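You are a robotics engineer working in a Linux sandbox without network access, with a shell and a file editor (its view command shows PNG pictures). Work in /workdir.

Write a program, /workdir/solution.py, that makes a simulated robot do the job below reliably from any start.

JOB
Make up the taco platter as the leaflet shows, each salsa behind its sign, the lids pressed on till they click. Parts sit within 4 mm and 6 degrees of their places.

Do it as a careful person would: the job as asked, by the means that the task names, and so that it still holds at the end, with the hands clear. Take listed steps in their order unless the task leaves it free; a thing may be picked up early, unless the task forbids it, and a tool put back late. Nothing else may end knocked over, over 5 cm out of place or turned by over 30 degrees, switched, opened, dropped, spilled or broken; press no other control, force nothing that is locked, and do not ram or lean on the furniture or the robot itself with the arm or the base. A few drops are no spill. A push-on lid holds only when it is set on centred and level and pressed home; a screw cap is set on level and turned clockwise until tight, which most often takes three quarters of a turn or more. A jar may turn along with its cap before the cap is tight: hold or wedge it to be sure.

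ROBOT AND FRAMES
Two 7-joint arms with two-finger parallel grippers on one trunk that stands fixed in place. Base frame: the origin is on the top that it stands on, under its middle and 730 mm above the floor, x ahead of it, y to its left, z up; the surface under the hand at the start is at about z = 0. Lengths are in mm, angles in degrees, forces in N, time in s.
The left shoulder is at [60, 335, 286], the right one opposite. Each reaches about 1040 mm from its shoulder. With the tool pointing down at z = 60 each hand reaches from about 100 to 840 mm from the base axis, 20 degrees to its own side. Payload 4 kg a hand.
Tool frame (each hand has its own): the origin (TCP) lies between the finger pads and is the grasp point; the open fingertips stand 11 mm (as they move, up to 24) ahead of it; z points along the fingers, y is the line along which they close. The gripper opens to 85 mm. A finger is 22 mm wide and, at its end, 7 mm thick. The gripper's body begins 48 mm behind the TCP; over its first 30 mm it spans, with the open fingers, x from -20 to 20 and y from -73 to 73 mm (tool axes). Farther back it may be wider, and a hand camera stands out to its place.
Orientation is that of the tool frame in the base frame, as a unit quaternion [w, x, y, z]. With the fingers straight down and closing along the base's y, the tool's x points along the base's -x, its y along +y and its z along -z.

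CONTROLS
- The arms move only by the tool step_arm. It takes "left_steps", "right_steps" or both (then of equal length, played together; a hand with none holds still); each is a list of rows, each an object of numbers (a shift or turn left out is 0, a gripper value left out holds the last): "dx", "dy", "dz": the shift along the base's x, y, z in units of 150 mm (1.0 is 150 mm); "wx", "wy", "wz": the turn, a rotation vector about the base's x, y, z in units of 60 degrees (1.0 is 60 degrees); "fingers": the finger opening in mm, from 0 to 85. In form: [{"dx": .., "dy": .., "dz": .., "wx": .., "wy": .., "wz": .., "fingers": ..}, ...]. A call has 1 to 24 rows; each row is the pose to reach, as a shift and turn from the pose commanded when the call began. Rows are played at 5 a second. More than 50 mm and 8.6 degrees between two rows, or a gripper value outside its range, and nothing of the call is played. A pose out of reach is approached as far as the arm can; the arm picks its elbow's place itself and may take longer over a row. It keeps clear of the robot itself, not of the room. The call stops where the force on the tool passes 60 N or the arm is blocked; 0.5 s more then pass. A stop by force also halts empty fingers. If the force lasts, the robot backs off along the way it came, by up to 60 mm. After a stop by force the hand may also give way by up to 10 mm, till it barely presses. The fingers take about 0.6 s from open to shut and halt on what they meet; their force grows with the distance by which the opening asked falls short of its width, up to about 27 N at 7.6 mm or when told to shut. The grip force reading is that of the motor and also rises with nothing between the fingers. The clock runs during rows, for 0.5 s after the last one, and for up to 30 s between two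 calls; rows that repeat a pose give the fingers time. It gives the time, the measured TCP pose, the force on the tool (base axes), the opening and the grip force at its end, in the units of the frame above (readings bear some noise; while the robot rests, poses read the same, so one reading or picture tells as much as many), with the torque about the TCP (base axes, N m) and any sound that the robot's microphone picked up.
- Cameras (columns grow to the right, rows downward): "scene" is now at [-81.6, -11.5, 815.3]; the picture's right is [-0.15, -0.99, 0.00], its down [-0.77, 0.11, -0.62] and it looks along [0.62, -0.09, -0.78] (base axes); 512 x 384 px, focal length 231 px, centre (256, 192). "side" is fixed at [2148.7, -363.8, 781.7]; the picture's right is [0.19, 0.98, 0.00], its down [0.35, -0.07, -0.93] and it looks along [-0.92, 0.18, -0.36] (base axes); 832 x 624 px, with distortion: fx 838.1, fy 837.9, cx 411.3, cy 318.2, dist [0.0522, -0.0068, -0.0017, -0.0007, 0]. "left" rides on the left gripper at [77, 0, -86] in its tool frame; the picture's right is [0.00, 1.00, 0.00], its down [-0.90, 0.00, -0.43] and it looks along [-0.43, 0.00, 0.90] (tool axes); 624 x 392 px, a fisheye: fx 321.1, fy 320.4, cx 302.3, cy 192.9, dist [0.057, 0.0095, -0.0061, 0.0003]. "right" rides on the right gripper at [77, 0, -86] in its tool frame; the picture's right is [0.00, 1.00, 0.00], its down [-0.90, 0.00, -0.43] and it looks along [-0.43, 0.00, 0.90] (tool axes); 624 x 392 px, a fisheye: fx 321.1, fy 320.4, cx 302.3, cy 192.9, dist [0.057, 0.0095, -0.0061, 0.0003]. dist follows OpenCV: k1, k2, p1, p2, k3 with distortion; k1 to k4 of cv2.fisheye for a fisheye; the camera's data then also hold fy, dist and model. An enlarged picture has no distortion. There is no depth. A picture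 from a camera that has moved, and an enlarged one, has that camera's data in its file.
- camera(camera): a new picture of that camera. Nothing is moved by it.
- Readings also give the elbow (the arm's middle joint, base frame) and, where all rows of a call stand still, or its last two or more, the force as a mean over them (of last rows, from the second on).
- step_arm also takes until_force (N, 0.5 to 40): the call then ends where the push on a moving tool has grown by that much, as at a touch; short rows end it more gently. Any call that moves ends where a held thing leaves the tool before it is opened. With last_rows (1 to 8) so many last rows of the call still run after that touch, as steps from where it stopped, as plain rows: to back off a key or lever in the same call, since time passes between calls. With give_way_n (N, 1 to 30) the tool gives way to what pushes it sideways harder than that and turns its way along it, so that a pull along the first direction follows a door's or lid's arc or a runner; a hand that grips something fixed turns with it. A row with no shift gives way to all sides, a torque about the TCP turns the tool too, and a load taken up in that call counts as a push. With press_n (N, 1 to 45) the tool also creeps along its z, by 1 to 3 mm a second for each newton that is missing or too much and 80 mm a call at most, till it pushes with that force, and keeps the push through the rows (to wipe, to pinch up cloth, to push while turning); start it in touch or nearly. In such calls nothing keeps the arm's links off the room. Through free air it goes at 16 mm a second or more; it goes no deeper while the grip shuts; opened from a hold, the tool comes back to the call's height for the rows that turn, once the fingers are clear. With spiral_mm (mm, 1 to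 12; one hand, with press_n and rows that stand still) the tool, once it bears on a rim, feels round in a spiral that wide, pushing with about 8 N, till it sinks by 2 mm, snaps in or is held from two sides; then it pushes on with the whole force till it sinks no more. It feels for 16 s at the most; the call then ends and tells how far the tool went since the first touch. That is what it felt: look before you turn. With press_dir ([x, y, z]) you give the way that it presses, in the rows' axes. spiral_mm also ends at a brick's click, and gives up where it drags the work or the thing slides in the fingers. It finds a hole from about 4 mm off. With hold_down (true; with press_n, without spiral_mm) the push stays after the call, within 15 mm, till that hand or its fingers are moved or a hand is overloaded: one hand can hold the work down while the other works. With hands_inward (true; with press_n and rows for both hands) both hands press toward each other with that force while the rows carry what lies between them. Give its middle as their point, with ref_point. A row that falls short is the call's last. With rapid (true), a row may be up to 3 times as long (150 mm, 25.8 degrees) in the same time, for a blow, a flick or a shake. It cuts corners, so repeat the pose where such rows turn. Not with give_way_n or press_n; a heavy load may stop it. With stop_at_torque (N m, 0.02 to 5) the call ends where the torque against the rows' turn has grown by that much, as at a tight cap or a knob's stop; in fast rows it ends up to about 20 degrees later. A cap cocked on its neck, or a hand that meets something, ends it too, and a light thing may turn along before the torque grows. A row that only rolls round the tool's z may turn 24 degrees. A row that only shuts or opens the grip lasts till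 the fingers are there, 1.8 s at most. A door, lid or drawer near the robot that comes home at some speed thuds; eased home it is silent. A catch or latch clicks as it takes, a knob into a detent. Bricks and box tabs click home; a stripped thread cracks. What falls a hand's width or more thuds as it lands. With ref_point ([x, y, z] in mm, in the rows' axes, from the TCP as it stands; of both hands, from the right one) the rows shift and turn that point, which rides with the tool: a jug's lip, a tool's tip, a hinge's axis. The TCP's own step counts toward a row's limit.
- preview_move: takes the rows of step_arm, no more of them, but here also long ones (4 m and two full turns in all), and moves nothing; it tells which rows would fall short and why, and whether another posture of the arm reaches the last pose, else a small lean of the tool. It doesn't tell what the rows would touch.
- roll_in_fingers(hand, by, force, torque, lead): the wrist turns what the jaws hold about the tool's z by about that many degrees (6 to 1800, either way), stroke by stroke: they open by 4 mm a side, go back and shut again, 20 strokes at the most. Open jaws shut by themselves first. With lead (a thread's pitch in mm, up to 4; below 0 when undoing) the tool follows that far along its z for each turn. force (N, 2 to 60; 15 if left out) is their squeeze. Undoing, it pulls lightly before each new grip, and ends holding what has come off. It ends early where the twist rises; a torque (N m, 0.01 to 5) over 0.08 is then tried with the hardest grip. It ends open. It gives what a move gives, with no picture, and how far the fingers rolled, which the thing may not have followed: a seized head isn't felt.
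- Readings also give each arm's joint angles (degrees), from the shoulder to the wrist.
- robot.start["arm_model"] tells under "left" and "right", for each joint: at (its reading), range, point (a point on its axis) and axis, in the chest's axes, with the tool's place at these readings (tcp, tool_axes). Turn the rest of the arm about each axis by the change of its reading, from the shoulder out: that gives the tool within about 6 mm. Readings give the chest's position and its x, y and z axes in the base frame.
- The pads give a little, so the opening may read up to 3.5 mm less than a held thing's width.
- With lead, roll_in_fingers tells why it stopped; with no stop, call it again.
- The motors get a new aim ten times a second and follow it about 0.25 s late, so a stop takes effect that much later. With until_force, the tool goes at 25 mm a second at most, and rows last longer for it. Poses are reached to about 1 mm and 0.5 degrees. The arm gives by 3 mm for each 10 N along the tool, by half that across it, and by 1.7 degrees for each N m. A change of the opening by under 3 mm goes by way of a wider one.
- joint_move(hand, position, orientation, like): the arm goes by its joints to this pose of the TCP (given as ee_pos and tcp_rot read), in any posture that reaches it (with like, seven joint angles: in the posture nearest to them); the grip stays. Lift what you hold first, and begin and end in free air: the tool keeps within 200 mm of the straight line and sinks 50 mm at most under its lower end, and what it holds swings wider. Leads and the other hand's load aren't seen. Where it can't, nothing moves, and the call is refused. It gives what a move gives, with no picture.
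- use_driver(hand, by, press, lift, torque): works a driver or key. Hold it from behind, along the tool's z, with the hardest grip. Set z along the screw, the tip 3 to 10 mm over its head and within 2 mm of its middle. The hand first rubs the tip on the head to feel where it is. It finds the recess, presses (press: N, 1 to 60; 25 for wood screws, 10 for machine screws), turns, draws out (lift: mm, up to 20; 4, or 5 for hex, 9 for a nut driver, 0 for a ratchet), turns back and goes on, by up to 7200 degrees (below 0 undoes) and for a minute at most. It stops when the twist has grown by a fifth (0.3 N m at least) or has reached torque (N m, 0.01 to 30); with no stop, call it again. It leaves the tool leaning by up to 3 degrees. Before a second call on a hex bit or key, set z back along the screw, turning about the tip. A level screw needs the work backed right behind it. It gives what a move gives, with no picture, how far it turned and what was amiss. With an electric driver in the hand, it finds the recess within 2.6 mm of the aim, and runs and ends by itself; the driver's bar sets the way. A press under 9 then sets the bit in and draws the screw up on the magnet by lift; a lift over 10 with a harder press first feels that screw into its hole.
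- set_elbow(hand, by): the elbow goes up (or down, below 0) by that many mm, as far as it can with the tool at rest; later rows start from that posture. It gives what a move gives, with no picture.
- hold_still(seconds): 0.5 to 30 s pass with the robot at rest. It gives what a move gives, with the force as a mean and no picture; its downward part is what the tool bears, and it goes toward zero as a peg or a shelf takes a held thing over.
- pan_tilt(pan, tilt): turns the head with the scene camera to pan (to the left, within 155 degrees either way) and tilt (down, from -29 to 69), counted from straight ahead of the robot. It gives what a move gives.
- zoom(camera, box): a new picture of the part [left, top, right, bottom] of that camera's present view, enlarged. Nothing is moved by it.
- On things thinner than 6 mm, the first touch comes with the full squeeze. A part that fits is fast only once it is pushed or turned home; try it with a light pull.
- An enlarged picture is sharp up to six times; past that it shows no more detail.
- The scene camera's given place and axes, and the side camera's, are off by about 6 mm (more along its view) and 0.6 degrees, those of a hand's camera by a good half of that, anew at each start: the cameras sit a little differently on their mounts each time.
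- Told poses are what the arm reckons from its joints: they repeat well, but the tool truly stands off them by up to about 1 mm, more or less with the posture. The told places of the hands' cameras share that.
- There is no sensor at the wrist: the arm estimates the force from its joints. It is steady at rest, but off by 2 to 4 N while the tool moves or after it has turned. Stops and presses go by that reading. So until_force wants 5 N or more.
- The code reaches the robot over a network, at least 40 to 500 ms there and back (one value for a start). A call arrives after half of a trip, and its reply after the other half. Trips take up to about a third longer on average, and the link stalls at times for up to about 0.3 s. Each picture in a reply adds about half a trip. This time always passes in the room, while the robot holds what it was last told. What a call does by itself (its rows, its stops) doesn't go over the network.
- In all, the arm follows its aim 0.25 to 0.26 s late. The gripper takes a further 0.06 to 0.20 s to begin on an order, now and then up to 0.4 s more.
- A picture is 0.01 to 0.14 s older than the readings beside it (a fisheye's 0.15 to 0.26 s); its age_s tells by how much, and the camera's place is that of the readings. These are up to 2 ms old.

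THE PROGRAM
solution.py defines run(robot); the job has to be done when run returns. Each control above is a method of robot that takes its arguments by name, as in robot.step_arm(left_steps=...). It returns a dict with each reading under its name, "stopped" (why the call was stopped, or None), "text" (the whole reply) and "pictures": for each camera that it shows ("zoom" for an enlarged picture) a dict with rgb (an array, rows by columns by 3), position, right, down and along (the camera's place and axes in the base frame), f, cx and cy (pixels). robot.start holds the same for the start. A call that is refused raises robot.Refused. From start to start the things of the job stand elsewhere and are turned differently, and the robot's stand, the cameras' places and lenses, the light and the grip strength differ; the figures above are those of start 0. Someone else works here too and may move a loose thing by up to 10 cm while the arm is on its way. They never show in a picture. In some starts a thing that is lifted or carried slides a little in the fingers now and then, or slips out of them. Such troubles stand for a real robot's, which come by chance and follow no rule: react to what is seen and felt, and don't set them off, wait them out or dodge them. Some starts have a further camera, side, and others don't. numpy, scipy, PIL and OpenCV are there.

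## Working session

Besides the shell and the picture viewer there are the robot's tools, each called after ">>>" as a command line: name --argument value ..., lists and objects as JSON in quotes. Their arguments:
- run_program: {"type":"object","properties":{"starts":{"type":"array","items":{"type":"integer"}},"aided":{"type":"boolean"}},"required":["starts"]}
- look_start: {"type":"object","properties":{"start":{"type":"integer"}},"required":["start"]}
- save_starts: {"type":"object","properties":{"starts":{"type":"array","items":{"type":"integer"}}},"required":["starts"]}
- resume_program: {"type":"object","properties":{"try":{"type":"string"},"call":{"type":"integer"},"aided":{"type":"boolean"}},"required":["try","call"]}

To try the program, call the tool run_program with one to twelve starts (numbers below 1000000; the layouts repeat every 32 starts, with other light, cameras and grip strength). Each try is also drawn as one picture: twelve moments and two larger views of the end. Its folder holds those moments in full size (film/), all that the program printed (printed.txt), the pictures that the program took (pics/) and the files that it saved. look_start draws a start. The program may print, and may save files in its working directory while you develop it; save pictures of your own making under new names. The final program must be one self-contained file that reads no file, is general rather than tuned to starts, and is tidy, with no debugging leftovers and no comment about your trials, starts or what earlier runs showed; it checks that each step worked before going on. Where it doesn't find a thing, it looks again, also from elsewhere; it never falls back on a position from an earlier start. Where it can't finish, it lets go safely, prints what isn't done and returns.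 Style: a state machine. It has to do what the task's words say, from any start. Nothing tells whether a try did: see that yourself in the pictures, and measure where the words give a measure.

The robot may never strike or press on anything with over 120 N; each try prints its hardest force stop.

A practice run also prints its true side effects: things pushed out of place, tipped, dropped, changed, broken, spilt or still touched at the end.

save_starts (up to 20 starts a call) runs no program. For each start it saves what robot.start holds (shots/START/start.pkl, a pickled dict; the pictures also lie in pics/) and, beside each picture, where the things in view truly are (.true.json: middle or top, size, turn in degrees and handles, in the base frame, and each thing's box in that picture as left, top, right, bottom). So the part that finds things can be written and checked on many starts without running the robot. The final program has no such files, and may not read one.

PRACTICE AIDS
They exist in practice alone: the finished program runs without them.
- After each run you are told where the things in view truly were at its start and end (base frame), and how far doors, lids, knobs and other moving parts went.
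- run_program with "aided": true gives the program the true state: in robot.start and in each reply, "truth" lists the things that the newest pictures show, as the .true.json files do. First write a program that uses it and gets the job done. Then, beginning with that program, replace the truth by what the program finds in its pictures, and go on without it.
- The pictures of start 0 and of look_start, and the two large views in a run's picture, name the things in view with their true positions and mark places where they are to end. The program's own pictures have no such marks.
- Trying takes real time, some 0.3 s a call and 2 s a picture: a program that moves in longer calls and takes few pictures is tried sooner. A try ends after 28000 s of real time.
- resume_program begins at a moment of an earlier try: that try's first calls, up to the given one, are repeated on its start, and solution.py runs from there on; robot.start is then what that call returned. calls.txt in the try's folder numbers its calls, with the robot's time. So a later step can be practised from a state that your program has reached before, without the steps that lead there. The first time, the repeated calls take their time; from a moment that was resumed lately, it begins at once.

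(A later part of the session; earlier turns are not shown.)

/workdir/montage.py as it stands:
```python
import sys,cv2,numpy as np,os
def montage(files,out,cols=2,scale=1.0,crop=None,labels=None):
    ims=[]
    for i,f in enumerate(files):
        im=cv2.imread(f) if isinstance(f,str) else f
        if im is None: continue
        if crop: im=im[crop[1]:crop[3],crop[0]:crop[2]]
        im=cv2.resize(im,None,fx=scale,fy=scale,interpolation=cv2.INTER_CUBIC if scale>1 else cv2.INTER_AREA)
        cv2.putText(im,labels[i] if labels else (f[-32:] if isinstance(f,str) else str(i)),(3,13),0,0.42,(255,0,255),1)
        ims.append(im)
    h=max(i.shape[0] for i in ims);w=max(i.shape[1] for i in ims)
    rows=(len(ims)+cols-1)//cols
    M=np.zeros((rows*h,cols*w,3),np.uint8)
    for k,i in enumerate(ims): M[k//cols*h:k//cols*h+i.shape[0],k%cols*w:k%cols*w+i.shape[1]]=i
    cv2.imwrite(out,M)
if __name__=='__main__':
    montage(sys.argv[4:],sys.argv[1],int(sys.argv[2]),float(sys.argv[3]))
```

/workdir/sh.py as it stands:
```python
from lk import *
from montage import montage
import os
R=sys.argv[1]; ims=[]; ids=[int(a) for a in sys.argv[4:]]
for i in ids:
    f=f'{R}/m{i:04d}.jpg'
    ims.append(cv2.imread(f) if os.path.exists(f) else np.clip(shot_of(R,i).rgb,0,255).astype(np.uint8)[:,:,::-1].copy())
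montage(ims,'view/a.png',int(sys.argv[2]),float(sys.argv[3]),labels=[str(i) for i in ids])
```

```bash
cd /workdir; head -60 runs/030_start55/dbg.txt | cut -c1-170; grep -n -B12 -A22 "not in the grip" runs/030_start55/dbg.txt | cut -c1-170; grep -n "^37[0-9] " runs/030_start55/log.txt | cut -c1-230
```

```text
CHOOSE @ 195 t 370 taco 3 cpu 0.2
APPROACH @ 195 t 370
  measure 197 taco [-0.2  0.9  0.8  0.4 -1.8 -0. ] merit 0.46 | beef taco d=[ 0.1 -0.  -0.8] tilt 7.9/8
  measure 200 taco [ 0.2  0.2 -0.1 -0.1 -0.4  0.2] merit 0.34 | beef taco d=[-0.1  0.1 -0.9] tilt 8.2/8
TAKE @ 200 t 381
  grip right lean -5.0 cost 13.4 0.0 0.0 9.0 9.0 taco 3
  width 40.7 13.0
PUT @ 208 t 396
  load 210 [ 0.4  0.1  1.3 -0.7  2.  -0.5] sup 0.79 | beef taco d=[ 0.9 -0.5  0.8] tilt 2.1/1
  place [ 0.4  0.2  0.1  0.  -0.  -0. ] [  0.49 164.  ]
  load 212 [ 0.   0.2 -1.7  0.  -0.6  1.5] sup 0.57 | beef taco d=[ 0.9 -1.1 -1.3] tilt 0.6/5
  place [ 0.3  0.2  0.   0.  -0.  -0.1] [  0.52 141.  ]
  load 214 [-0.3  0.1 -0.5  0.4  0.5  0.5] sup 0.68 | beef taco d=[ 1.  -1.5 -1.8] tilt 0.5/4
  place [ 0.3  0.1 -0.1  0.  -0.  -0.1] [  0.51 141.  ]
  seated [ 1.  -0.1 -1.3] [-0.1 -0.6  0.3] [ 1.  -0.1 -1.3]  True
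RELEASE @ 216 t 410
  measure 219 taco [-1.6  2.7 -0.4 -0.2 -0.2 -0.6] merit 0.57 | beef taco d=[ 0.2 -0.5 -0.7] tilt 0.2/0
CHOOSE @ 219 t 413 taco 3 cpu 0.0
APPROACH @ 219 t 413
  measure 221 taco [ 0.4 -0.  -0.1  0.1  0.1 -0.1] merit 0.50 | beef taco d=[ 0.4 -0.6 -0.7] tilt 0.2/0
  measure 224 taco [-0.1  0.1 -0.2  0.1 -0.1  0. ] merit 0.54 | beef taco d=[ 0.3 -0.6 -0.9] tilt 0.2/0
TAKE @ 224 t 419
  grip right lean 5.0 cost 1.6 0.0 0.0 6.0 9.0 taco 3
  width 41.4 13.8
PUT @ 229 t 428
  load 231 [ 0.2  0.1  0.4 -0.   0.1  0.1] sup 0.83 | beef taco d=[ 0.7 -0.7 -0.2] tilt 0.4/1
  place [ 0.3 -0.1 -0.1  0.  -0.   0. ] [  0.53 161.  ]
  load 234 [-0.  -0.1  0.3 -0.   0.   0.1] sup 0.86 | beef taco d=[ 0.3 -0.4 -0.3] tilt 0.0/0
  place [ 0.4  0.2 -0.   0.  -0.   0. ] [  0.5 147. ]
  seated [ 0.7 -0.  -0.1] [2.2 1.8 0.4] [ 0.7 -0.  -0.1]  True
RELEASE @ 236 t 438
  measure 239 taco [ 0.3  0.  -0.6 -0.  -0.2  0.5] merit 0.55 | beef taco d=[ 0.1 -0.2 -0.8] tilt 0.2/0
CHOOSE @ 239 t 442 lime 1 cpu 0.3
APPROACH @ 239 t 442
  measure 241 lime [-0.2  0.2 -0.  -0.   0.  -0. ] merit 0.54 | lime half d=[ 0.5 -0.1  0.1] tilt 0.0/0
  measure 244 lime [-0.  -0.2 -0.  -0.  -0.   0. ] merit 0.54 | lime half d=[ 0.5 -0.3  0. ] tilt 0.0/0
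TAKE @ 244 t 448
  grip right lean 5.0 cost 0.1 345 30 9.0 9.0 lime 1
  width 43.3 35.4
PUT @ 249 t 459
  load 251 [ 0.1  0.2  0.2 -0.1  0.1  0. ] sup 0.93 | lime half d=[-0.3 -0.1  0.1] tilt 0.2/0
  place [ 0.1  0.2  0.2  0.  -0.   0. ] [  0.56 178.  ]
  load 253 [ 0.1  0.   0.1 -0.  -0.   0. ] sup 0.94 | lime half d=[0.1 0.3 0.8] tilt 0.2/0
  place [ 0.   0.3  0.3  0.1 -0.   0.1] [  0.66 149.  ]
  seated [ 0.6 -0.6  0.3] [ 0.4 -0.1  1.4] [ 0.6 -0.6  0.3]  True
RELEASE @ 255 t 470
  measure 258 lime [ 0.5 -0.5 -0.   0.1  0.1  0. ] merit 0.54 | lime half d=[0.5 0.6 0.3] tilt 0.2/0
CHOOSE @ 258 t 474 lime 2 cpu 0.7
APPROACH @ 258 t 474
  measure 261 lime [-3.4 21.4 27.  95.5 13.8 -0. ] merit 0.44 | lime half d=[ 0.9 -0.7 -0.1] tilt 43.2/43
  measure 266 lime [-0.4  0.5 -0.5 -0.1 -0.   0. ] merit 0.42 | lime half d=[ 0.4 -0.  -0.2] tilt 43.1/43
TAKE @ 266 t 494
  grip right lean -40.0 cost 8.6 75 135 9.0 9.0 lime 2
  width 42.9 36.0
PUT @ 271 t 505
  load 273 [0.1 0.1 0.  0.1 0.1 0. ] sup 0.79 | lime half d=[-0.2 -0.1 -0.2] tilt 0.1/0
  place [-0.5 -0.   0.  -0.  -0.   0. ] [  0.73 300.  ]
  load 275 [0.1 0.1 0.1 0.  0.2 0. ] sup 0.82 | lime half d=[-0.3 -0.1 -0.6] tilt 0.2/0
  place [-0.4 -0.3 -0.1 -0.1 -0.   0. ] [  0.59 207.  ]
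  seated [ 0.7  0.2 -0.1] [-1.9  1.8  0.5] [ 0.7  0.2 -0.1]  True
118-  load 362 [ 0. -0. -0. -0. -0.  0.] sup 0.87 | white salsa cup d=[ 1.4 -0.2  3.7] tilt 0.2/2
119-  place [ 0.9 -0.1  0.5  0.  -0.  -0.2] [ 0.49 91.  ]
120-  seated [-0.2 -0.1  3.3] [-0.8 -0.7  0.5] [-0.2 -0.1  3.3]  True
121-RELEASE @ 363 t 674
122-  measure 366 white cup [-1.1  0.4  0.5  0.   0.  -0. ] merit 0.57 | white salsa cup d=[0.4 0.1 0.6] tilt 0.1/0
123-CHOOSE @ 366 t 677 lid of the red cup cpu 1.1
124-APPROACH @ 366 t 677
125-  measure 369 lid [-0.  -0.3  0.4  0.   0.   0. ] merit 0.39 
126-  measure 372 lid [ 0.2 -0.   0.   0.  -0.  -0. ] merit 0.44 
127-TAKE @ 372 t 691
128-  grip right lean 5.0 cost 3.0 45 90 9.0 9.0 lid of the red cup
129-  width 47.9 0.0
130:  SETBACK the lid is not in the grip
131-RECOVER @ 378 t 703
132-SEARCH @ 380 t 706
133-  board [ 665.  -125.1   28. ] ['red', 'green', 'orange', 'white'] [array([-1.9, -1.5, -4.9]), array([-3.6,  4.3,  1.5])] [-0.   -0.44  0.  ]
134-    lid [485. 209.  18.] 0 
135-    lid [565. 198.  18.] 0 
136-    lid [477. 109.  18.] 0 
137-    lid [566. 111.  18.] 0 
138-CHOOSE @ 385 t 716 lid of the red cup cpu 0.8
139-APPROACH @ 385 t 716
140-  measure 390 lid [-1.1 -0.5  0.3 -0.   0.  -0. ] merit 0.44 
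141-  measure 393 lid [-0.1  0.1  0.1  0.  -0.  -0. ] merit 0.43 
142-TAKE @ 393 t 733
143-  grip right lean -5.0 cost 4.0 165 270 9.0 9.0 lid of the red cup
144-  width 58.1 34.4
145-PUT @ 398 t 743
146-  load 401 [-1.2 -0.1 -0.1  0.1 -0.9  0. ] sup 0.77 
147-  place [0.7 0.  0.2 0.  0.  0.1] [ 0.48 64.  ]
148-  load 404 [-0. -0. -0.  0. -0.  0.] sup 0.78 
149-  place [ 0.4 -0.6  0.4  0.   0.   0.1] [ 0.47 64.  ]
150-  call 406 stopped in row 10 (right hand): the force on the tool changed by as much as was asked; the commanded pose now lies on the row's line, as far along as the t
151-RELEASE @ 406 t 760
152-CHOOSE @ 408 t 764 lid of the green cup cpu 1.0
125:370 689.3 step_arm r 1 {} [532.2, 78.4, 131.5] F [0.7, -2.3, 0.1] w 76.0 0.0 elb [ 326. -161.  565.] j [ 33.  49. -15.  66.  13.  61.  -4.] None []
126:371 690.9 step_arm r 3 {} [564.0, 109.4, 120.5] F [0.0, -1.8, -1.5] w 76.0 0.1 elb [ 346. -135.  525.] j [ 35.  56. -14.  54.  13.  67.  -3.] None []
127:373 692.7 step_arm r 2 {} [563.8, 109.4, 120.7] F [1.1, -2.0, -1.5] w 76.0 0.0 elb [ 346. -135.  525.] j [ 35.  56. -14.  54.  13.  67.  -2.] None []
128:374 697.3 step_arm r 19 {'until_force': 7.0} [564.4, 109.7, 34.2] F [1.1, -0.1, 0.1] w 76.0 0.0 elb [ 364. -121.  489.] j [ 35.  61. -13.  58.  14.  57.  -3.] None []
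129:375 698.5 step_arm r 2 {} [564.5, 109.8, 34.5] F [-0.4, 1.1, 0.3] w 76.0 0.0 elb [ 363. -121.  489.] j [ 35.  61. -13.  58.  14.  57.  -4.] None []
130:377 700.1 step_arm r 1 {} [564.5, 109.8, 34.4] F [-0.5, 0.2, 0.6] w 58.9 38.0 elb [ 364. -121.  489.] j [ 35.  61. -13.  58.  14.  57.  -4.] None []
131:378 702.7 step_arm r 9 {} [564.8, 109.9, 121.2] F [-0.7, 0.3, 0.3] w 47.9 0.0 elb [ 346. -134.  524.] j [ 35.  56. -14.  53.  12.  67.  -2.] None []
132:379 703.9 step_arm r 1 {} [564.9, 109.9, 121.0] F [-1.0, 0.7, 0.6] w 76.0 0.1 elb [ 346. -134.  524.] j [ 35.  56. -14.  53.  12.  67.  -2.] None []
```

View /workdir/runs/030_start55/film.png

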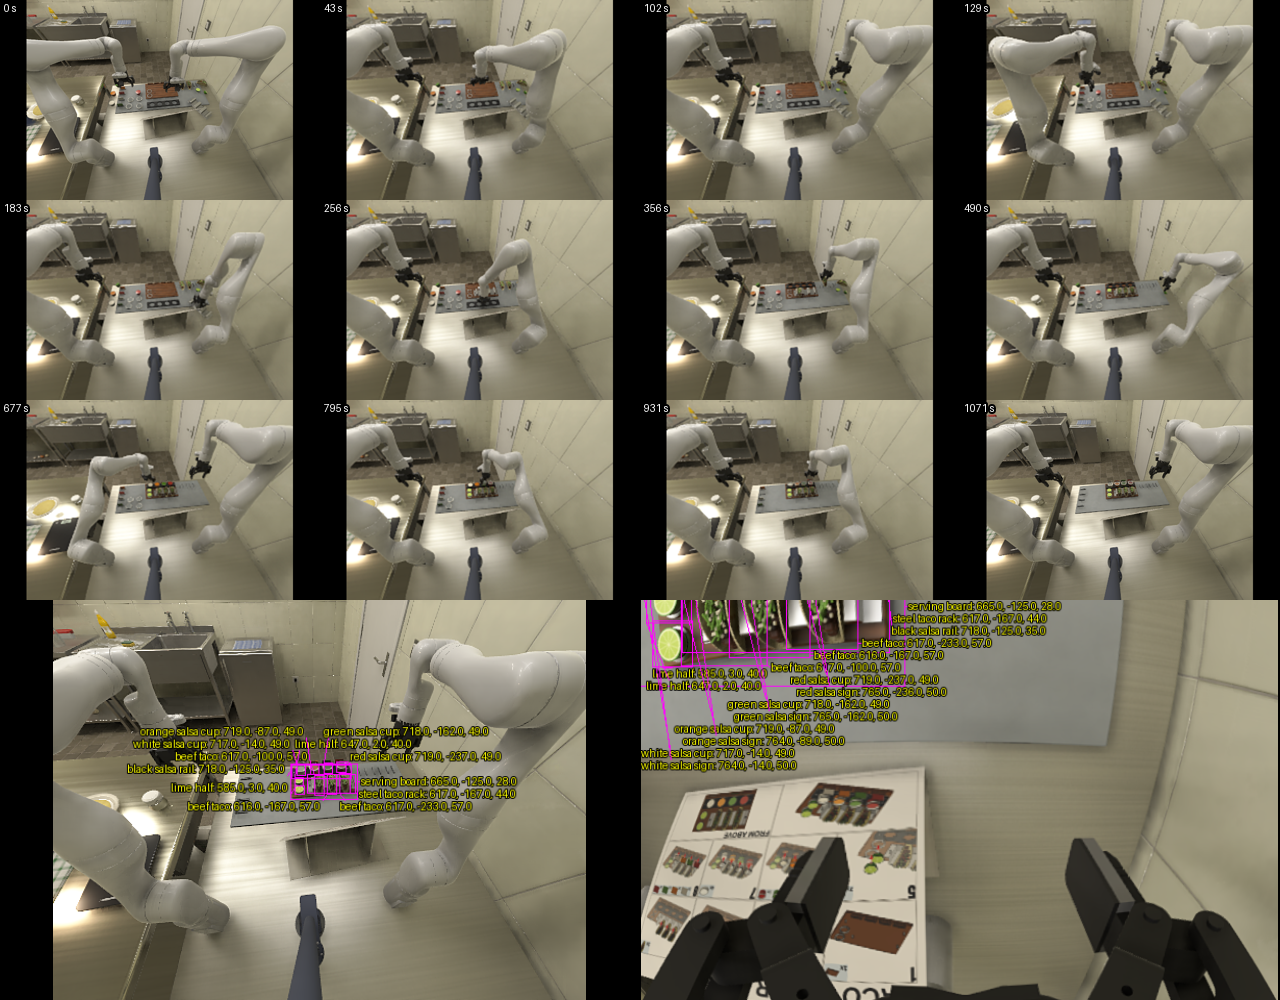

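```bash
cd /workdir && cat lk.py; python sh.py runs/030_start55 3 0.85 210 212 214; sed -n 100,122p runs/030_start55/dbg.txt | cut -c1-150
```

```text
from geofit import *
import functools
np.set_printoptions(suppress=True,precision=2,linewidth=200)
_kk=lambda k:(k.name+'F'*isinstance(k,Fallen),k.colour)
KINDS={_kk(k):k for k in [k for k,_ in KIT]+list(FALLEN.values())}
@functools.cache
def index(run):
    looks=sorted(glob.glob(f'{run}/pics/*.look'),key=lambda f:int(f.split('/')[-1][:-5]))
    pics=sorted([f for f in glob.glob(f'{run}/pics/*.png') if 'scene' not in f and 'side' not in f],key=lambda f:int(f.split('/')[-1].split('_')[0]))[-len(looks):]
    return {int(l.split('/')[-1][:-5]):(l,p) for l,p in zip(looks,pics)}
@functools.cache
def cams(run):
    out={}
    def walk(f):
        if isinstance(f,tuple) and f and f[0]=='O' and f[1]=='Hand': out[f[3]['side'][1]]=f[3]['camera_in_tool'][1]
        if isinstance(f,dict): f=list(f.values())
        if isinstance(f,(tuple,list)):
            for v in f: walk(v)
    walk(pickle.load(open(glob.glob(run+'/ck_*.pkl')[0],'rb'))); return out
def shot_of(run,i,blinds=True):
    l,p=index(run)[i]; d=pickle.load(open(l,'rb'))
    s=Shot(loadpic(p),d['mount'],d['gains']); s.tool=d['tool']; s.id=i; s.opening=d['opening']; s.side=d['side']; s.truth=d['truth']
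    assert abs(np.linalg.norm(s.told[:3,3]-s.tool[:3,3])-115.4)<6,(l,p)
    s.told=d['told'] if 'told' in d else s.tool@cams(run)[s.side]
    if blinds: s.blinds=[hull_planes(carry(s.tool,h)) for h in gripper_hulls(s.opening+3.4,1.2)]
    return s
def world_of(run,f):
    k,pose,seat,ids,board,things=pickle.load(open(f,'rb'))
    w=World(board); w.things=[Thing(KINDS[a],p) for a,p in things]; t=Thing(KINDS[k],pose); t.seat=seat; w.things.append(t)
    return w,t,[shot_of(run,i) for i in ids]
def versus(thing,s):
    T=[t for t in s.truth or [] if thing.kind.name in t['name'] and (thing.kind.colour or '') in t['name']]
    if not T: return None
    t=min(T,key=lambda t:np.linalg.norm(np.array(t['centre'])-thing.middle)); p=Thing(thing.kind,thing.pose); p.restore()
    return thing.middle-t['centre'],p.tilt,t['tilt']
PUT @ 336 t 622
  load 338 [-0.3 -0.1  0.1  0.  -0.1 -0. ] sup 0.95 | orange salsa cup d=[-0.4 -0.1 -0.6] tilt 0.2/0
  place [ 0.7  0.3 -0.2 -0.   0.  -0.1] [  0.49 124.  ]
  load 340 [-0.1  0.   0.1  0.  -0.1 -0. ] sup 0.95 | orange salsa cup d=[ 0.2  0.1 -0.5] tilt 0.2/0
  place [ 0.7  0.5 -0.  -0.  -0.  -0.1] [ 0.48 89.  ]
  seated [0.7 0.1 0.2] [1.  0.7 0. ] [0.7 0.1 0.2]  True
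RELEASE @ 341 t 633
  measure 344 orange cup [ 0.1  0.1  0.1  0.  -0.   0. ] merit 0.52 | orange salsa cup d=[-0.7 -0.5 -0.3] tilt 0.1/0
CHOOSE @ 344 t 637 white cup cpu 1.1
APPROACH @ 344 t 637
  measure 346 white cup [-0.6 -0.5 -0.3 -0.1 -0.1  0. ] merit 0.50 | white salsa cup d=[-0.2 -0.  -0.2] tilt 0.0/0
  measure 350 white cup [-0.1 -0.  -0.1  0.   0.   0. ] merit 0.32 | white salsa cup d=[-0.3 -0.1 -0.3] tilt 0.0/0
TAKE @ 350 t 648
  grip left lean 21.0 cost 3.0 90 330 9.0 9.0 white cup
  width 52.8 38.1
PUT @ 357 t 662
  load 360 [ 2.  -0.   3.6 -0.1 -1.5  0. ] sup 0.67 | white salsa cup d=[ 1.1 -0.5  3.1] tilt 1.6/0
  place [ 1.   0.1  0.4  0.   0.  -0.2] [  0.39 127.  ]
  load 362 [ 0. -0. -0. -0. -0.  0.] sup 0.87 | white salsa cup d=[ 1.4 -0.2  3.7] tilt 0.2/2
  place [ 0.9 -0.1  0.5  0.  -0.  -0.2] [ 0.49 91.  ]
  seated [-0.2 -0.1  3.3] [-0.8 -0.7  0.5] [-0.2 -0.1  3.3]  True
RELEASE @ 363 t 674
  measure 366 white cup [-1.1  0.4  0.5  0.   0.  -0. ] merit 0.57 | white salsa cup d=[0.4 0.1 0.6] tilt 0.1/0
```

View /workdir/view/a.png

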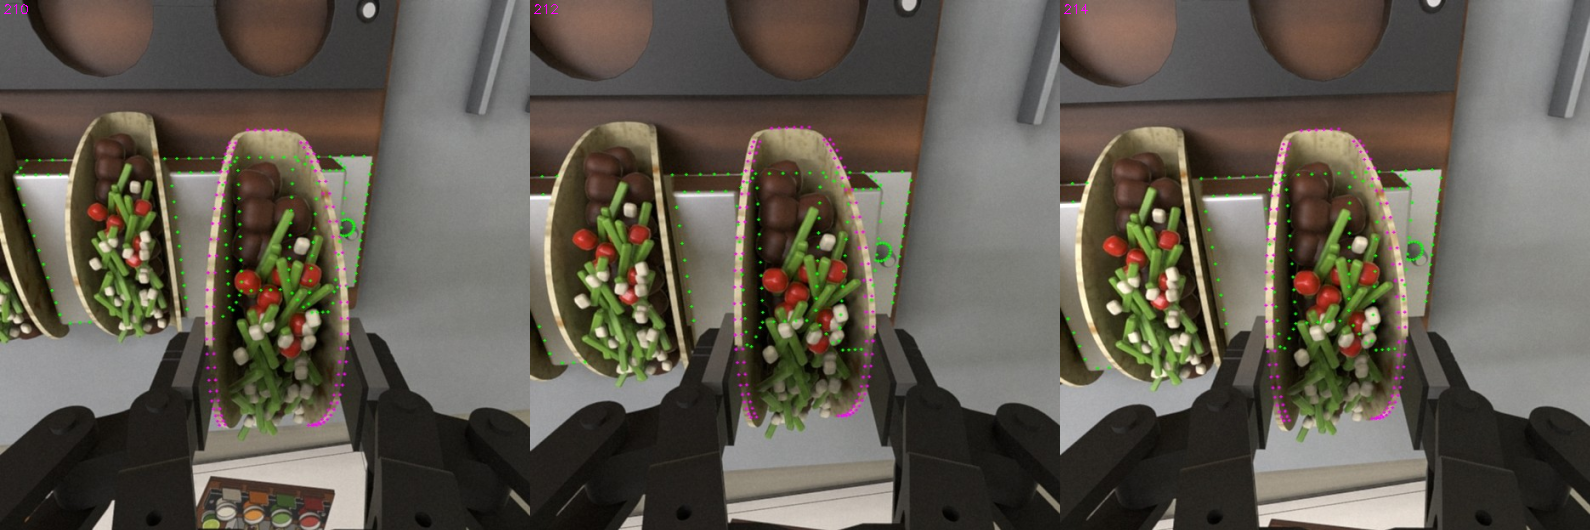

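```bash
cd /workdir && cat src/b_vision.py
```

```text
# ---------------------------------------------------------------- pictures and edge models

class Shot:
    """One picture with its camera. `mount` corrects the camera's told place."""

    def __init__(self, picture, mount=None, gains=1.0):
        self.rgb = np.asarray(picture["rgb"], np.float32) * np.float32(gains)
        self.ceiling = 240 * np.float32(gains)
        axes = np.column_stack([picture["right"], picture["down"], picture["along"]])
        self.told = frame(picture["position"], Rotation.from_matrix(axes).as_matrix())
        self.mount = np.eye(4) if mount is None else mount
        self.focal = np.array([picture["f"], picture.get("fy", picture["f"])], float)
        self.centre = np.array([picture["cx"], picture["cy"]], float) - 0.5
        self.fisheye = np.array(picture["dist"], float) if picture.get("model") == "fisheye" else None
        self.size = np.array(self.rgb.shape[1::-1])
        self.blinds = []
        self._blurred = {}

    @property
    def camera(self):
        return self.told @ self.mount

    def pixels(self, local):
        """Pixels of points given in the camera's own frame."""
        if self.fisheye is None:
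            flat = local[..., :2] / np.maximum(local[..., 2:], 1.0)
        else:
            radius = np.hypot(local[..., 0], local[..., 1]) + 1e-9
            theta = np.arctan2(radius, local[..., 2])
            theta = theta * np.polyval(np.r_[self.fisheye[::-1], 1.0], np.minimum(theta, 1.3) ** 2)
            flat = local[..., :2] * (theta / radius)[..., None]
        return flat * self.focal + self.centre

    def project(self, points):
        return self.pixels(carry(inverse(self.camera), points))

    def rays(self, pixels):
        flat = (np.asarray(pixels, float) - self.centre) / self.focal
        if self.fisheye is not None:
            bent = np.linalg.norm(flat, axis=-1, keepdims=True) + 1e-9
            theta = bent
            for _ in range(6):
                theta = bent / np.polyval(np.r_[self.fisheye[::-1], 1.0], theta ** 2)
            flat = flat * np.tan(theta) / bent
        local = np.concatenate([flat, np.ones_like(flat[..., :1])], -1)
        return unit(local) @ self.camera[:3, :3].T

    def on_level(self, pixels, height):
        rays, eye = self.rays(pixels), self.camera[:3, 3]
        return eye + rays * ((height - eye[2]) / np.minimum(rays[..., 2:], -1e-3))

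    def burnt(self, rgb):
        """Which of the picture's colours have a channel at the camera's limit."""
        return np.any(rgb >= self.ceiling, axis=-1)

    def holds(self, pixels, margin=3):
        return np.all((pixels >= margin) & (pixels <= self.size - 1 - margin), axis=-1)

    def sample(self, pixels, blur=0.0):
        blur = 0.0 if blur < 0.5 else 2.0 ** (round(2 * np.log2(blur)) / 2)
        if blur not in self._blurred:
            self._blurred[blur] = cv2.GaussianBlur(self.rgb, (0, 0), blur) if blur else self.rgb
        grid = np.asarray(pixels, np.float32).reshape(len(pixels), -1, 2)
        colours = cv2.remap(self._blurred[blur], grid, None, cv2.INTER_LINEAR, borderMode=cv2.BORDER_REPLICATE)
        return colours.reshape(pixels.shape[:-1] + (3,))


def hidden_by(planes, eye, points, slack=0.3):
    """Which points lie behind a convex solid, given as outward planes, as seen from the eye."""
    at_eye = planes[:, :3] @ eye + planes[:, 3] + slack
    slope = (points - eye) @ planes[:, :3].T
    crossing = -at_eye / np.where(np.abs(slope) < 1e-9, 1e-9, slope)
    enter = np.where(slope < 0, crossing, 0.0).max(axis=1)
    leave = np.where(slope >= 0, crossing, 1.0).min(axis=1)
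    return enter < leave


def hull_planes(points):
    return np.unique(ConvexHull(points).equations.round(5), axis=0)


EITHER, BOTH, ONE = range(3)
ARM_PLAY = 0.9


class Outline:
    """Points on the edges of a rigid thing, each with the two faces that meet there.

    A `tint` is a colour weighting that is greater on the `inward` side of the edge; without one any
    contrast counts. An edge shows while EITHER face is toward the eye, or as its `rule` says: while
    BOTH are, or just ONE as on a silhouette. It can be counted on only while the line of sight is at
    least `faint` degrees off the thing's z.
    """
    FIELDS = ("point", "along", "face_a", "face_b", "inward", "tint", "rule", "faint")

    def __init__(self):
        for name in self.FIELDS:
            setattr(self, name, np.zeros((0, 3)))
        self.solids, self.patches, self.origin = [], [], np.eye(4)

    def add(self, point, along, face_a=Z, face_b=None, inward=0.0, tint=0.0, rule=EITHER, faint=0.0):
        face_b = face_a if face_b is None else face_b
        for name, value in zip(self.FIELDS, (point, unit(along), face_a, face_b, inward, tint, rule, faint)):
            setattr(self, name, np.vstack([getattr(self, name), np.broadcast_to(value, np.shape(point))]))

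    def line(self, start, end, count, *faces, **looks):
        start, end = np.array(start, float), np.array(end, float)
        steps = (np.arange(count)[:, None] + 0.75) / (count + 0.5)
        self.add(start + steps * (end - start), end - start, *faces, **looks)

    def circle(self, centre, radius, count, face=Z, wall=None, inward=(-1, 0), **looks):
        """A level circle; `wall`, the normal of the second face at it, and `inward` are (radial, upward)."""
        out = spokes(count)
        wall = None if wall is None else wall[0] * out + wall[1] * Z
        self.add(centre + radius * out, np.cross(Z, out), face, wall, inward[0] * out + inward[1] * Z, **looks)

    def lathe(self, profile, centre=(0, 0, 0), sides=48, **looks):
        """The silhouette of a body of revolution; the profile runs upward as (radius, height)."""
        out, half = spokes(sides), 180.0 / sides
        for (r0, z0), (r1, z1) in zip(profile, profile[1:]):
            normal = unit((z1 - z0) * out - (r1 - r0) * Z)
            self.add(centre + (r0 + r1) / 2 * out + (z0 + z1) / 2 * Z, (r1 - r0) * out + (z1 - z0) * Z,
                     normal @ turn(Z, half), normal @ turn(Z, -half), inward=-normal, rule=ONE, **looks)

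    def solid(self, corners):
        self.solids.append(hull_planes(np.array(corners, float)))

    def patch(self, points, face, colour):
        """Points of a face that should show in the named colour: the shorter its normal, the more squarely it must be seen.

        A normal of zero shows from all sides.
        """
        self.patches.append((np.array(points, float), np.array(face, float), colour))

    def coloured(self, eye):
        """The points of each patch that face an eye given in the thing's own frame, with their colour."""
        return [(points[unit(eye - points) @ face >= 0.15 * face.any()], colour) for points, face, colour in self.patches]

    def move(self, matrix):
        self.point, self.origin = carry(matrix, self.point), matrix
        for name in ("along", "face_a", "face_b", "inward"):
            setattr(self, name, getattr(self, name) @ matrix[:3, :3].T)
        self.solids = [planes @ inverse(matrix) for planes in self.solids]
        self.patches = [(carry(matrix, points), matrix[:3, :3] @ face, colour) for points, face, colour in self.patches]

    def squashed(self, factor):
        """The same outline, narrower along y."""
        shape = copy.copy(self)
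        shape.point = self.point * (1, factor, 1)
        return shape

    def distinct(self, eye, index):
        return abs(unit(eye - self.origin[:3, 3]) @ self.origin[:3, 2]) <= np.cos(np.radians(self.faint[index, 0]))

    def showing(self, eye):
        """Indices of the edge points that face an eye given in the thing's own frame."""
        sight = unit(eye - self.point)
        a, b = np.sum(sight * self.face_a, 1), np.sum(sight * self.face_b, 1)
        shown = np.choose(self.rule[:, 0].astype(int), (np.maximum(a, b) > 0.08, np.minimum(a, b) > 0, a * b < 0))
        shown &= np.abs(np.sum(sight * self.along, 1)) < 0.96
        index = np.flatnonzero(shown)
        for planes in self.solids:
            index = index[~hidden_by(planes, eye, self.point[index])]
        return index


def spokes(count):
    angles = (np.arange(count) + 0.5) * 2 * np.pi / count
    return np.column_stack([np.cos(angles), np.sin(angles), np.zeros(count)])


def find_edges(shot, outline, pose, reach):
    """Looks across each visible edge point, `reach` mm either way, for the edge in the picture.

    Returns the points' indices, the pixels found, the normals scaled from pixels to mm, and the
    contrast at each.
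    """
    camera = shot.camera
    index = outline.showing(carry(inverse(pose), camera[:3, 3]))
    world = carry(pose, outline.point[index])
    keep = unblocked(shot, world)
    index, world = index[keep], world[keep]
    if len(index) == 0:
        return index, np.zeros((0, 2)), np.zeros((0, 2)), np.zeros(0)
    rotation = pose[:3, :3].T
    pixels = shot.project(world)
    tangent = unit(shot.project(world + 0.1 * outline.along[index] @ rotation) - pixels)
    normal = tangent @ np.array([[0, 1.0], [-1.0, 0]])
    inward = shot.project(world + 0.1 * outline.inward[index] @ rotation) - pixels
    normal *= np.where(np.sum(inward * normal, 1) < 0, -1.0, 1.0)[:, None]
    across = unit(np.cross(world - camera[:3, 3], outline.along[index] @ rotation))
    scale = np.abs(np.sum((shot.project(world + 0.1 * across) - pixels) * normal, 1)) * 10 + 1e-3
    step = max(0.7, reach * np.median(scale) / 12)
    offsets = np.arange(-15, 16) * step
    grid = (pixels[:, None, None] + offsets[:, None, None] * normal[:, None, None]
            + np.arange(-2, 3)[:, None] * max(step, 1.3) * tangent[:, None, None])
    profile = shot.sample(grid, max(0.6 * step, 0.7)).mean(axis=2)
    lag = 2 if step < 1.0 else 1
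    slope = (profile[:, 2 + lag:29 + lag] - profile[:, 2 - lag:29 - lag]) * (3.0 / (2 * lag * min(step, 1.5)))
    tint = outline.tint[index]
    contrast = np.where(np.any(tint != 0, axis=1)[:, None], np.einsum("nlc,nc->nl", slope, tint),
                        np.linalg.norm(slope, axis=2) / np.sqrt(3))
    middle = contrast[:, 1:-1]
    peak = (middle >= contrast[:, :-2]) & (middle > contrast[:, 2:]) & (middle > 0)
    distance = offsets[3:-3] / np.maximum(reach * scale, 2.5)[:, None]
    merit = np.sqrt(np.maximum(middle, 0)) * peak * np.exp(-distance ** 2)
    best = np.argmax(merit, axis=1) + 1
    rows = np.arange(len(index))
    before, at, after = (contrast[rows, best + k] for k in (-1, 0, 1))
    fraction = np.clip(0.5 * (after - before) / np.maximum(2 * at - before - after, 1e-6), -0.5, 0.5)
    found = pixels + normal * (offsets[best + 2] + fraction * step)[:, None]
    return index, found, normal / scale[:, None], np.where(merit.max(axis=1) > 0, at, 0.0)


def unblocked(shot, points):
    """Which points of the room are inside the picture and not behind anything known."""
    free = shot.holds(shot.project(points), 5)
    for planes in shot.blinds:
        free &= ~hidden_by(planes, shot.camera[:3, 3], points)
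    return free


def fit(outline, shots, start, spread, reaches, axes=np.eye(3), mount_spread=()):
    """Refines a pose until the outline lies on the pictures' edges.

    `spread` is how far it may stray from `start`: three shifts and three turns along `axes`. With a
    `mount_spread` the camera mount that the shots share is refined as well. The arm stands a little
    off its reading in each posture, so all shots but the last may see the thing slightly shifted.
    """
    sigma = np.array([*spread, *mount_spread] + [ARM_PLAY] * 2 * (len(shots) - 1), float)
    first_mount, first_play = shots[0].mount.copy(), 6 + len(mount_spread)

    def poses_of(values):
        pose = frame(start[:3, 3] + axes @ values[:3], turn(axes @ values[3:6], 1.0) @ start[:3, :3])
        return [shifted(pose, (x, y, 0)) for x, y in values[first_play:].reshape(-1, 2)] + [pose]

    def mount_of(values):
        return first_mount @ nudge(values[6:12])

    def gaps(values, matches):
        parts = []
        for shot, pose, (index, found, normal, _) in zip(shots, poses_of(values), matches):
            camera = shot.told @ mount_of(values) if mount_spread else shot.camera
            parts.append(np.sum((shot.pixels(carry(inverse(camera) @ pose, outline.point[index])) - found) * normal, 1))
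        return np.concatenate(parts)

    values = np.zeros(len(sigma))
    for reach in reaches:
        matches = [find_edges(shot, outline, pose, reach) for shot, pose in zip(shots, poses_of(values))]
        contrast = np.concatenate([match[3] for match in matches])
        if len(contrast) < 8:
            break
        gap = gaps(values, matches)
        slopes = np.column_stack([(gaps(values + 0.02 * unit_step, matches) - gap) / 0.02
                                  for unit_step in np.eye(len(sigma))])
        cut = max(0.3, 0.4 * reach)
        change = np.zeros(len(sigma))
        for round_ in range(7):
            wide = cut * (2.0 if round_ < 2 else 1.0)
            weight = contrast ** 2 / (contrast ** 2 + 64) / (1 + ((gap + slopes @ change) / wide) ** 2) ** 2
            weight /= (2 * cut) ** 2
            change = -np.linalg.solve(slopes.T @ (slopes * weight[:, None]) + np.diag(sigma ** -2),
                                      slopes.T @ (weight * gap) + values / sigma ** 2)
        values = values + change
        if mount_spread:
            shots[0].mount[:] = mount_of(values)
    return poses_of(values)[-1]


def edge_support(outline, shots, pose):
    """The share of the visible edge points that lie on an edge in the pictures, and their number.

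    Edges of each direction weigh about the same, so that one long line does not make a match.
    Overexposed faces bleed over their edges, which are therefore allowed more play.
    """
    hits, weights = [], []
    poses = [fit(outline, [shot], pose, (ARM_PLAY, ARM_PLAY, 0.01, 0.01, 0.01, 0.01), (3, 2, 1.2)) for shot in shots[:-1]] + [pose]
    for shot, pose in zip(shots, poses):
        matches = find_edges(shot, outline, pose, 1.5)
        sure = outline.distinct(carry(inverse(pose), shot.camera[:3, 3]), matches[0])
        index, found, normal, contrast = (part[sure] for part in matches)
        gap = np.abs(np.sum((shot.project(carry(pose, outline.point[index])) - found) * normal, 1))
        tolerance = np.maximum(0.6, 1.1 * np.linalg.norm(normal, axis=1))
        if len(index):
            beside = found[:, None] + unit(normal)[:, None] * np.array([[-3.0], [3.0]])
            tolerance *= 1 + 0.7 * shot.burnt(shot.sample(beside)).any(axis=1)
        hits.extend(np.exp(-(gap / tolerance) ** 4) * contrast ** 2 / (contrast ** 2 + 36))
        weights.extend(1 / (8 + ((unit(normal) @ unit(normal).T) ** 8).sum(1)))
    return (float(np.average(hits, weights=weights)) if hits else 0.0), len(hits)


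# Each colour as boxes of hue (degrees), saturation and value, with the mat's grey at 0.5.
COLOURS = {
    "red": [((-25, 13), (0.25, 1), (0.1, 3)), ((-25, 10), (0.14, 1), (0.7, 3))],
    "orange": [((17, 42), (0.6, 1), (0.3, 3)), ((22, 38), (0.38, 1), (0.62, 3)), ((15, 34), (0.2, 1), (0.8, 3))],
    "green": [((77, 130), (0.25, 1), (0.1, 3)), ((77, 130), (0.15, 1), (0.65, 3))],
    "white": [((-180, 180), (0, 0.22), (0.58, 3))],
    "glare": [((-180, 180), (0, 0.2), (0.8, 3))],
    "pale": [((-180, 180), (0, 0.3), (0.25, 3))],
    "black": [((-180, 180), (0, 0.3), (0, 0.42))],
    "wood": [((10, 32), (0.2, 0.8), (0.2, 0.85))],
    "lime": [((56, 77), (0.25, 0.75), (0.35, 3))],
    "shell": [((28, 60), (0.14, 0.6), (0.25, 3))],
    "filling": [((-20, 125), (0.25, 1), (0, 3))],
}


def has_colour(rgb, name):
    hsv = cv2.cvtColor(np.float32(rgb).reshape(1, -1, 3) / 255, cv2.COLOR_RGB2HSV)[0]
    hsv[:, 0] = wrapped(hsv[:, 0])
    inside = [np.all((hsv >= low) & (hsv <= high), axis=1) for low, high in np.array(COLOURS[name]).transpose(0, 2, 1)]
    return np.any(inside, axis=0).reshape(np.shape(rgb)[:-1])


def colour_support(outline, shots, pose):
    """The share of the visible patch points that have their colour, glare counting little; 1 where none shows."""
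    hits, weights = [], []
    for shot in shots:
        for points, colour in outline.coloured(carry(inverse(pose), shot.camera[:3, 3])):
            world = carry(pose, points)
            world = world[unblocked(shot, world)] if len(world) else world
            if len(world):
                rgb = shot.sample(shot.project(world), 1.0)
                hit = has_colour(rgb, colour)
                hits.extend(hit)
                weights.extend(np.where(~hit & (has_colour(rgb, "glare") | shot.burnt(rgb)), 0.15, 1.0))
    return float(np.average(hits, weights=weights)) if hits else 1.0


class Plan:
    """A picture redrawn from straight above on a level, for searching it with an outline."""
    CELL = 3
    BINS = 16

    def __init__(self, shot, centre, half, level):
        self.shot, self.low, self.level, self.eye = shot, centre[:2] - half, level, shot.camera[:3, 3]
        self.cells = np.ceil(np.full(2, 2.0) * half / self.CELL).astype(int)
        x, y = np.meshgrid(*(self.low[k] + np.arange(self.cells[k] * self.CELL) - 1 for k in (0, 1)), indexing="ij")
        pixels = shot.project(np.stack([x, y, np.full_like(x, level)], -1))
        fineness = shot.focal[0] / (self.eye[2] - level)
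        self.rgb = cv2.GaussianBlur(shot.sample(pixels, 0.4 * fineness), (0, 0), 0.8)
        self.seen = shot.holds(pixels)
        self._strength = {}

    def strength(self, tint):
        """For each direction of an edge's normal, how clearly each cell holds such an edge."""
        if tint not in self._strength:
            grey = self.rgb @ np.float32(tint if any(tint) else (1 / 3, 1 / 3, 1 / 3))
            gx, gy = (cv2.Sobel(grey, cv2.CV_32F, k, 1 - k) / 8 for k in (0, 1))
            size = np.hypot(gx, gy) + 1e-6
            weight = self.seen * size / (size + 3.0)
            maps = []
            for direction in spokes(self.BINS) @ turn(Z, 180 / self.BINS):
                match = (gx * np.float32(direction[0]) + gy * np.float32(direction[1])) / size
                maps.append(self.pooled(cv2.pow(np.maximum(match, 0) if any(tint) else np.abs(match), 8) * weight))
            maps = np.array(maps)
            self._strength[tint] = maps - 0.6 * np.roll(maps, self.BINS // 4, axis=0)
        return self._strength[tint]

    def pooled(self, fine):
        return cv2.resize(cv2.dilate(np.float32(fine), np.ones((4, 4), np.uint8)), tuple(self.cells[::-1]),
                          interpolation=cv2.INTER_AREA)

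    def evidence(self, cue, point, pad, maps):
        """For each cell, how well a cue shows at a point offset from it: a colour's name, or (tint, direction)."""
        rise = 8 * round(point[2] / 8)
        if cue in COLOURS and cue not in maps:
            maps[cue] = self.pooled(has_colour(self.rgb, cue) & self.seen)
        if (cue, rise) not in maps:
            flat = maps[cue] if cue in COLOURS else self.strength(cue[0])[cue[1]]
            scale = (self.eye[2] - self.level) / (self.eye[2] - self.level - rise)
            nadir = ((self.eye[:2] - self.low) / self.CELL)[::-1]
            warp = np.column_stack([scale * np.eye(2), nadir * (1 - scale) - pad * scale])
            maps[cue, rise] = cv2.warpAffine(flat, warp, tuple(self.cells[::-1] + 2 * pad),
                                             flags=cv2.INTER_LINEAR | cv2.WARP_INVERSE_MAP)
        i, j = np.round(point[:2] / self.CELL).astype(int) + pad
        return maps[cue, rise][i:i + self.cells[0], j:j + self.cells[1]]

    def scores(self, outline, attitudes):
        """For each cell, the best score of an outline there and the attitude that has it."""
        pad = int(np.linalg.norm(outline.point, axis=1).max() / self.CELL) + 12
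        best, choice, maps = np.full(self.cells, -1.0, np.float32), np.zeros(self.cells, int), {}
        for number, attitude in enumerate(attitudes):
            eye = carry(inverse(attitude), 2000 * Z)
            index = outline.showing(eye)
            index = index[outline.distinct(eye, index)]
            index = index[np.linspace(0, len(index) - 1, min(len(index), 110)).astype(int)]
            normals = np.cross(Z, outline.along[index] @ attitude[:3, :3].T)
            normals[np.sum(normals * (outline.inward[index] @ attitude[:3, :3].T), 1) < 0] *= -1
            bins = np.round(np.arctan2(normals[:, 1], normals[:, 0]) * self.BINS / (2 * np.pi)).astype(int) % self.BINS
            edges = list(zip(zip(map(tuple, outline.tint[index]), bins), carry(attitude, outline.point[index])))
            colours = [(colour, point) for points, colour in outline.coloured(eye) for point in carry(attitude, points)]
            total = sum(self.evidence(cue, point, pad, maps) for cue, point in edges) / len(edges)
            if colours:
                total *= 0.2 + 0.8 * sum(self.evidence(cue, point, pad, maps) for cue, point in colours) / len(colours)
            choice[total > best] = number
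            best = np.maximum(best, total)
        return best, choice

    def search(self, outline, attitudes, apart):
        """Yields (score, shot, pose) for the likeliest places of an outline in attitudes that rest on z = 0."""
        best, choice = self.scores(outline, attitudes)
        least = max(0.06, 0.3 * best.max())
        while best.max() > least:
            cell = np.array(np.unravel_index(np.argmax(best), best.shape))
            place = np.r_[self.low + cell * self.CELL, self.level]
            yield best.max(), self.shot, shifted(attitudes[choice[tuple(cell)]], place)
            cv2.circle(best, (int(cell[1]), int(cell[0])), int(apart / self.CELL), -1.0, -1)
```

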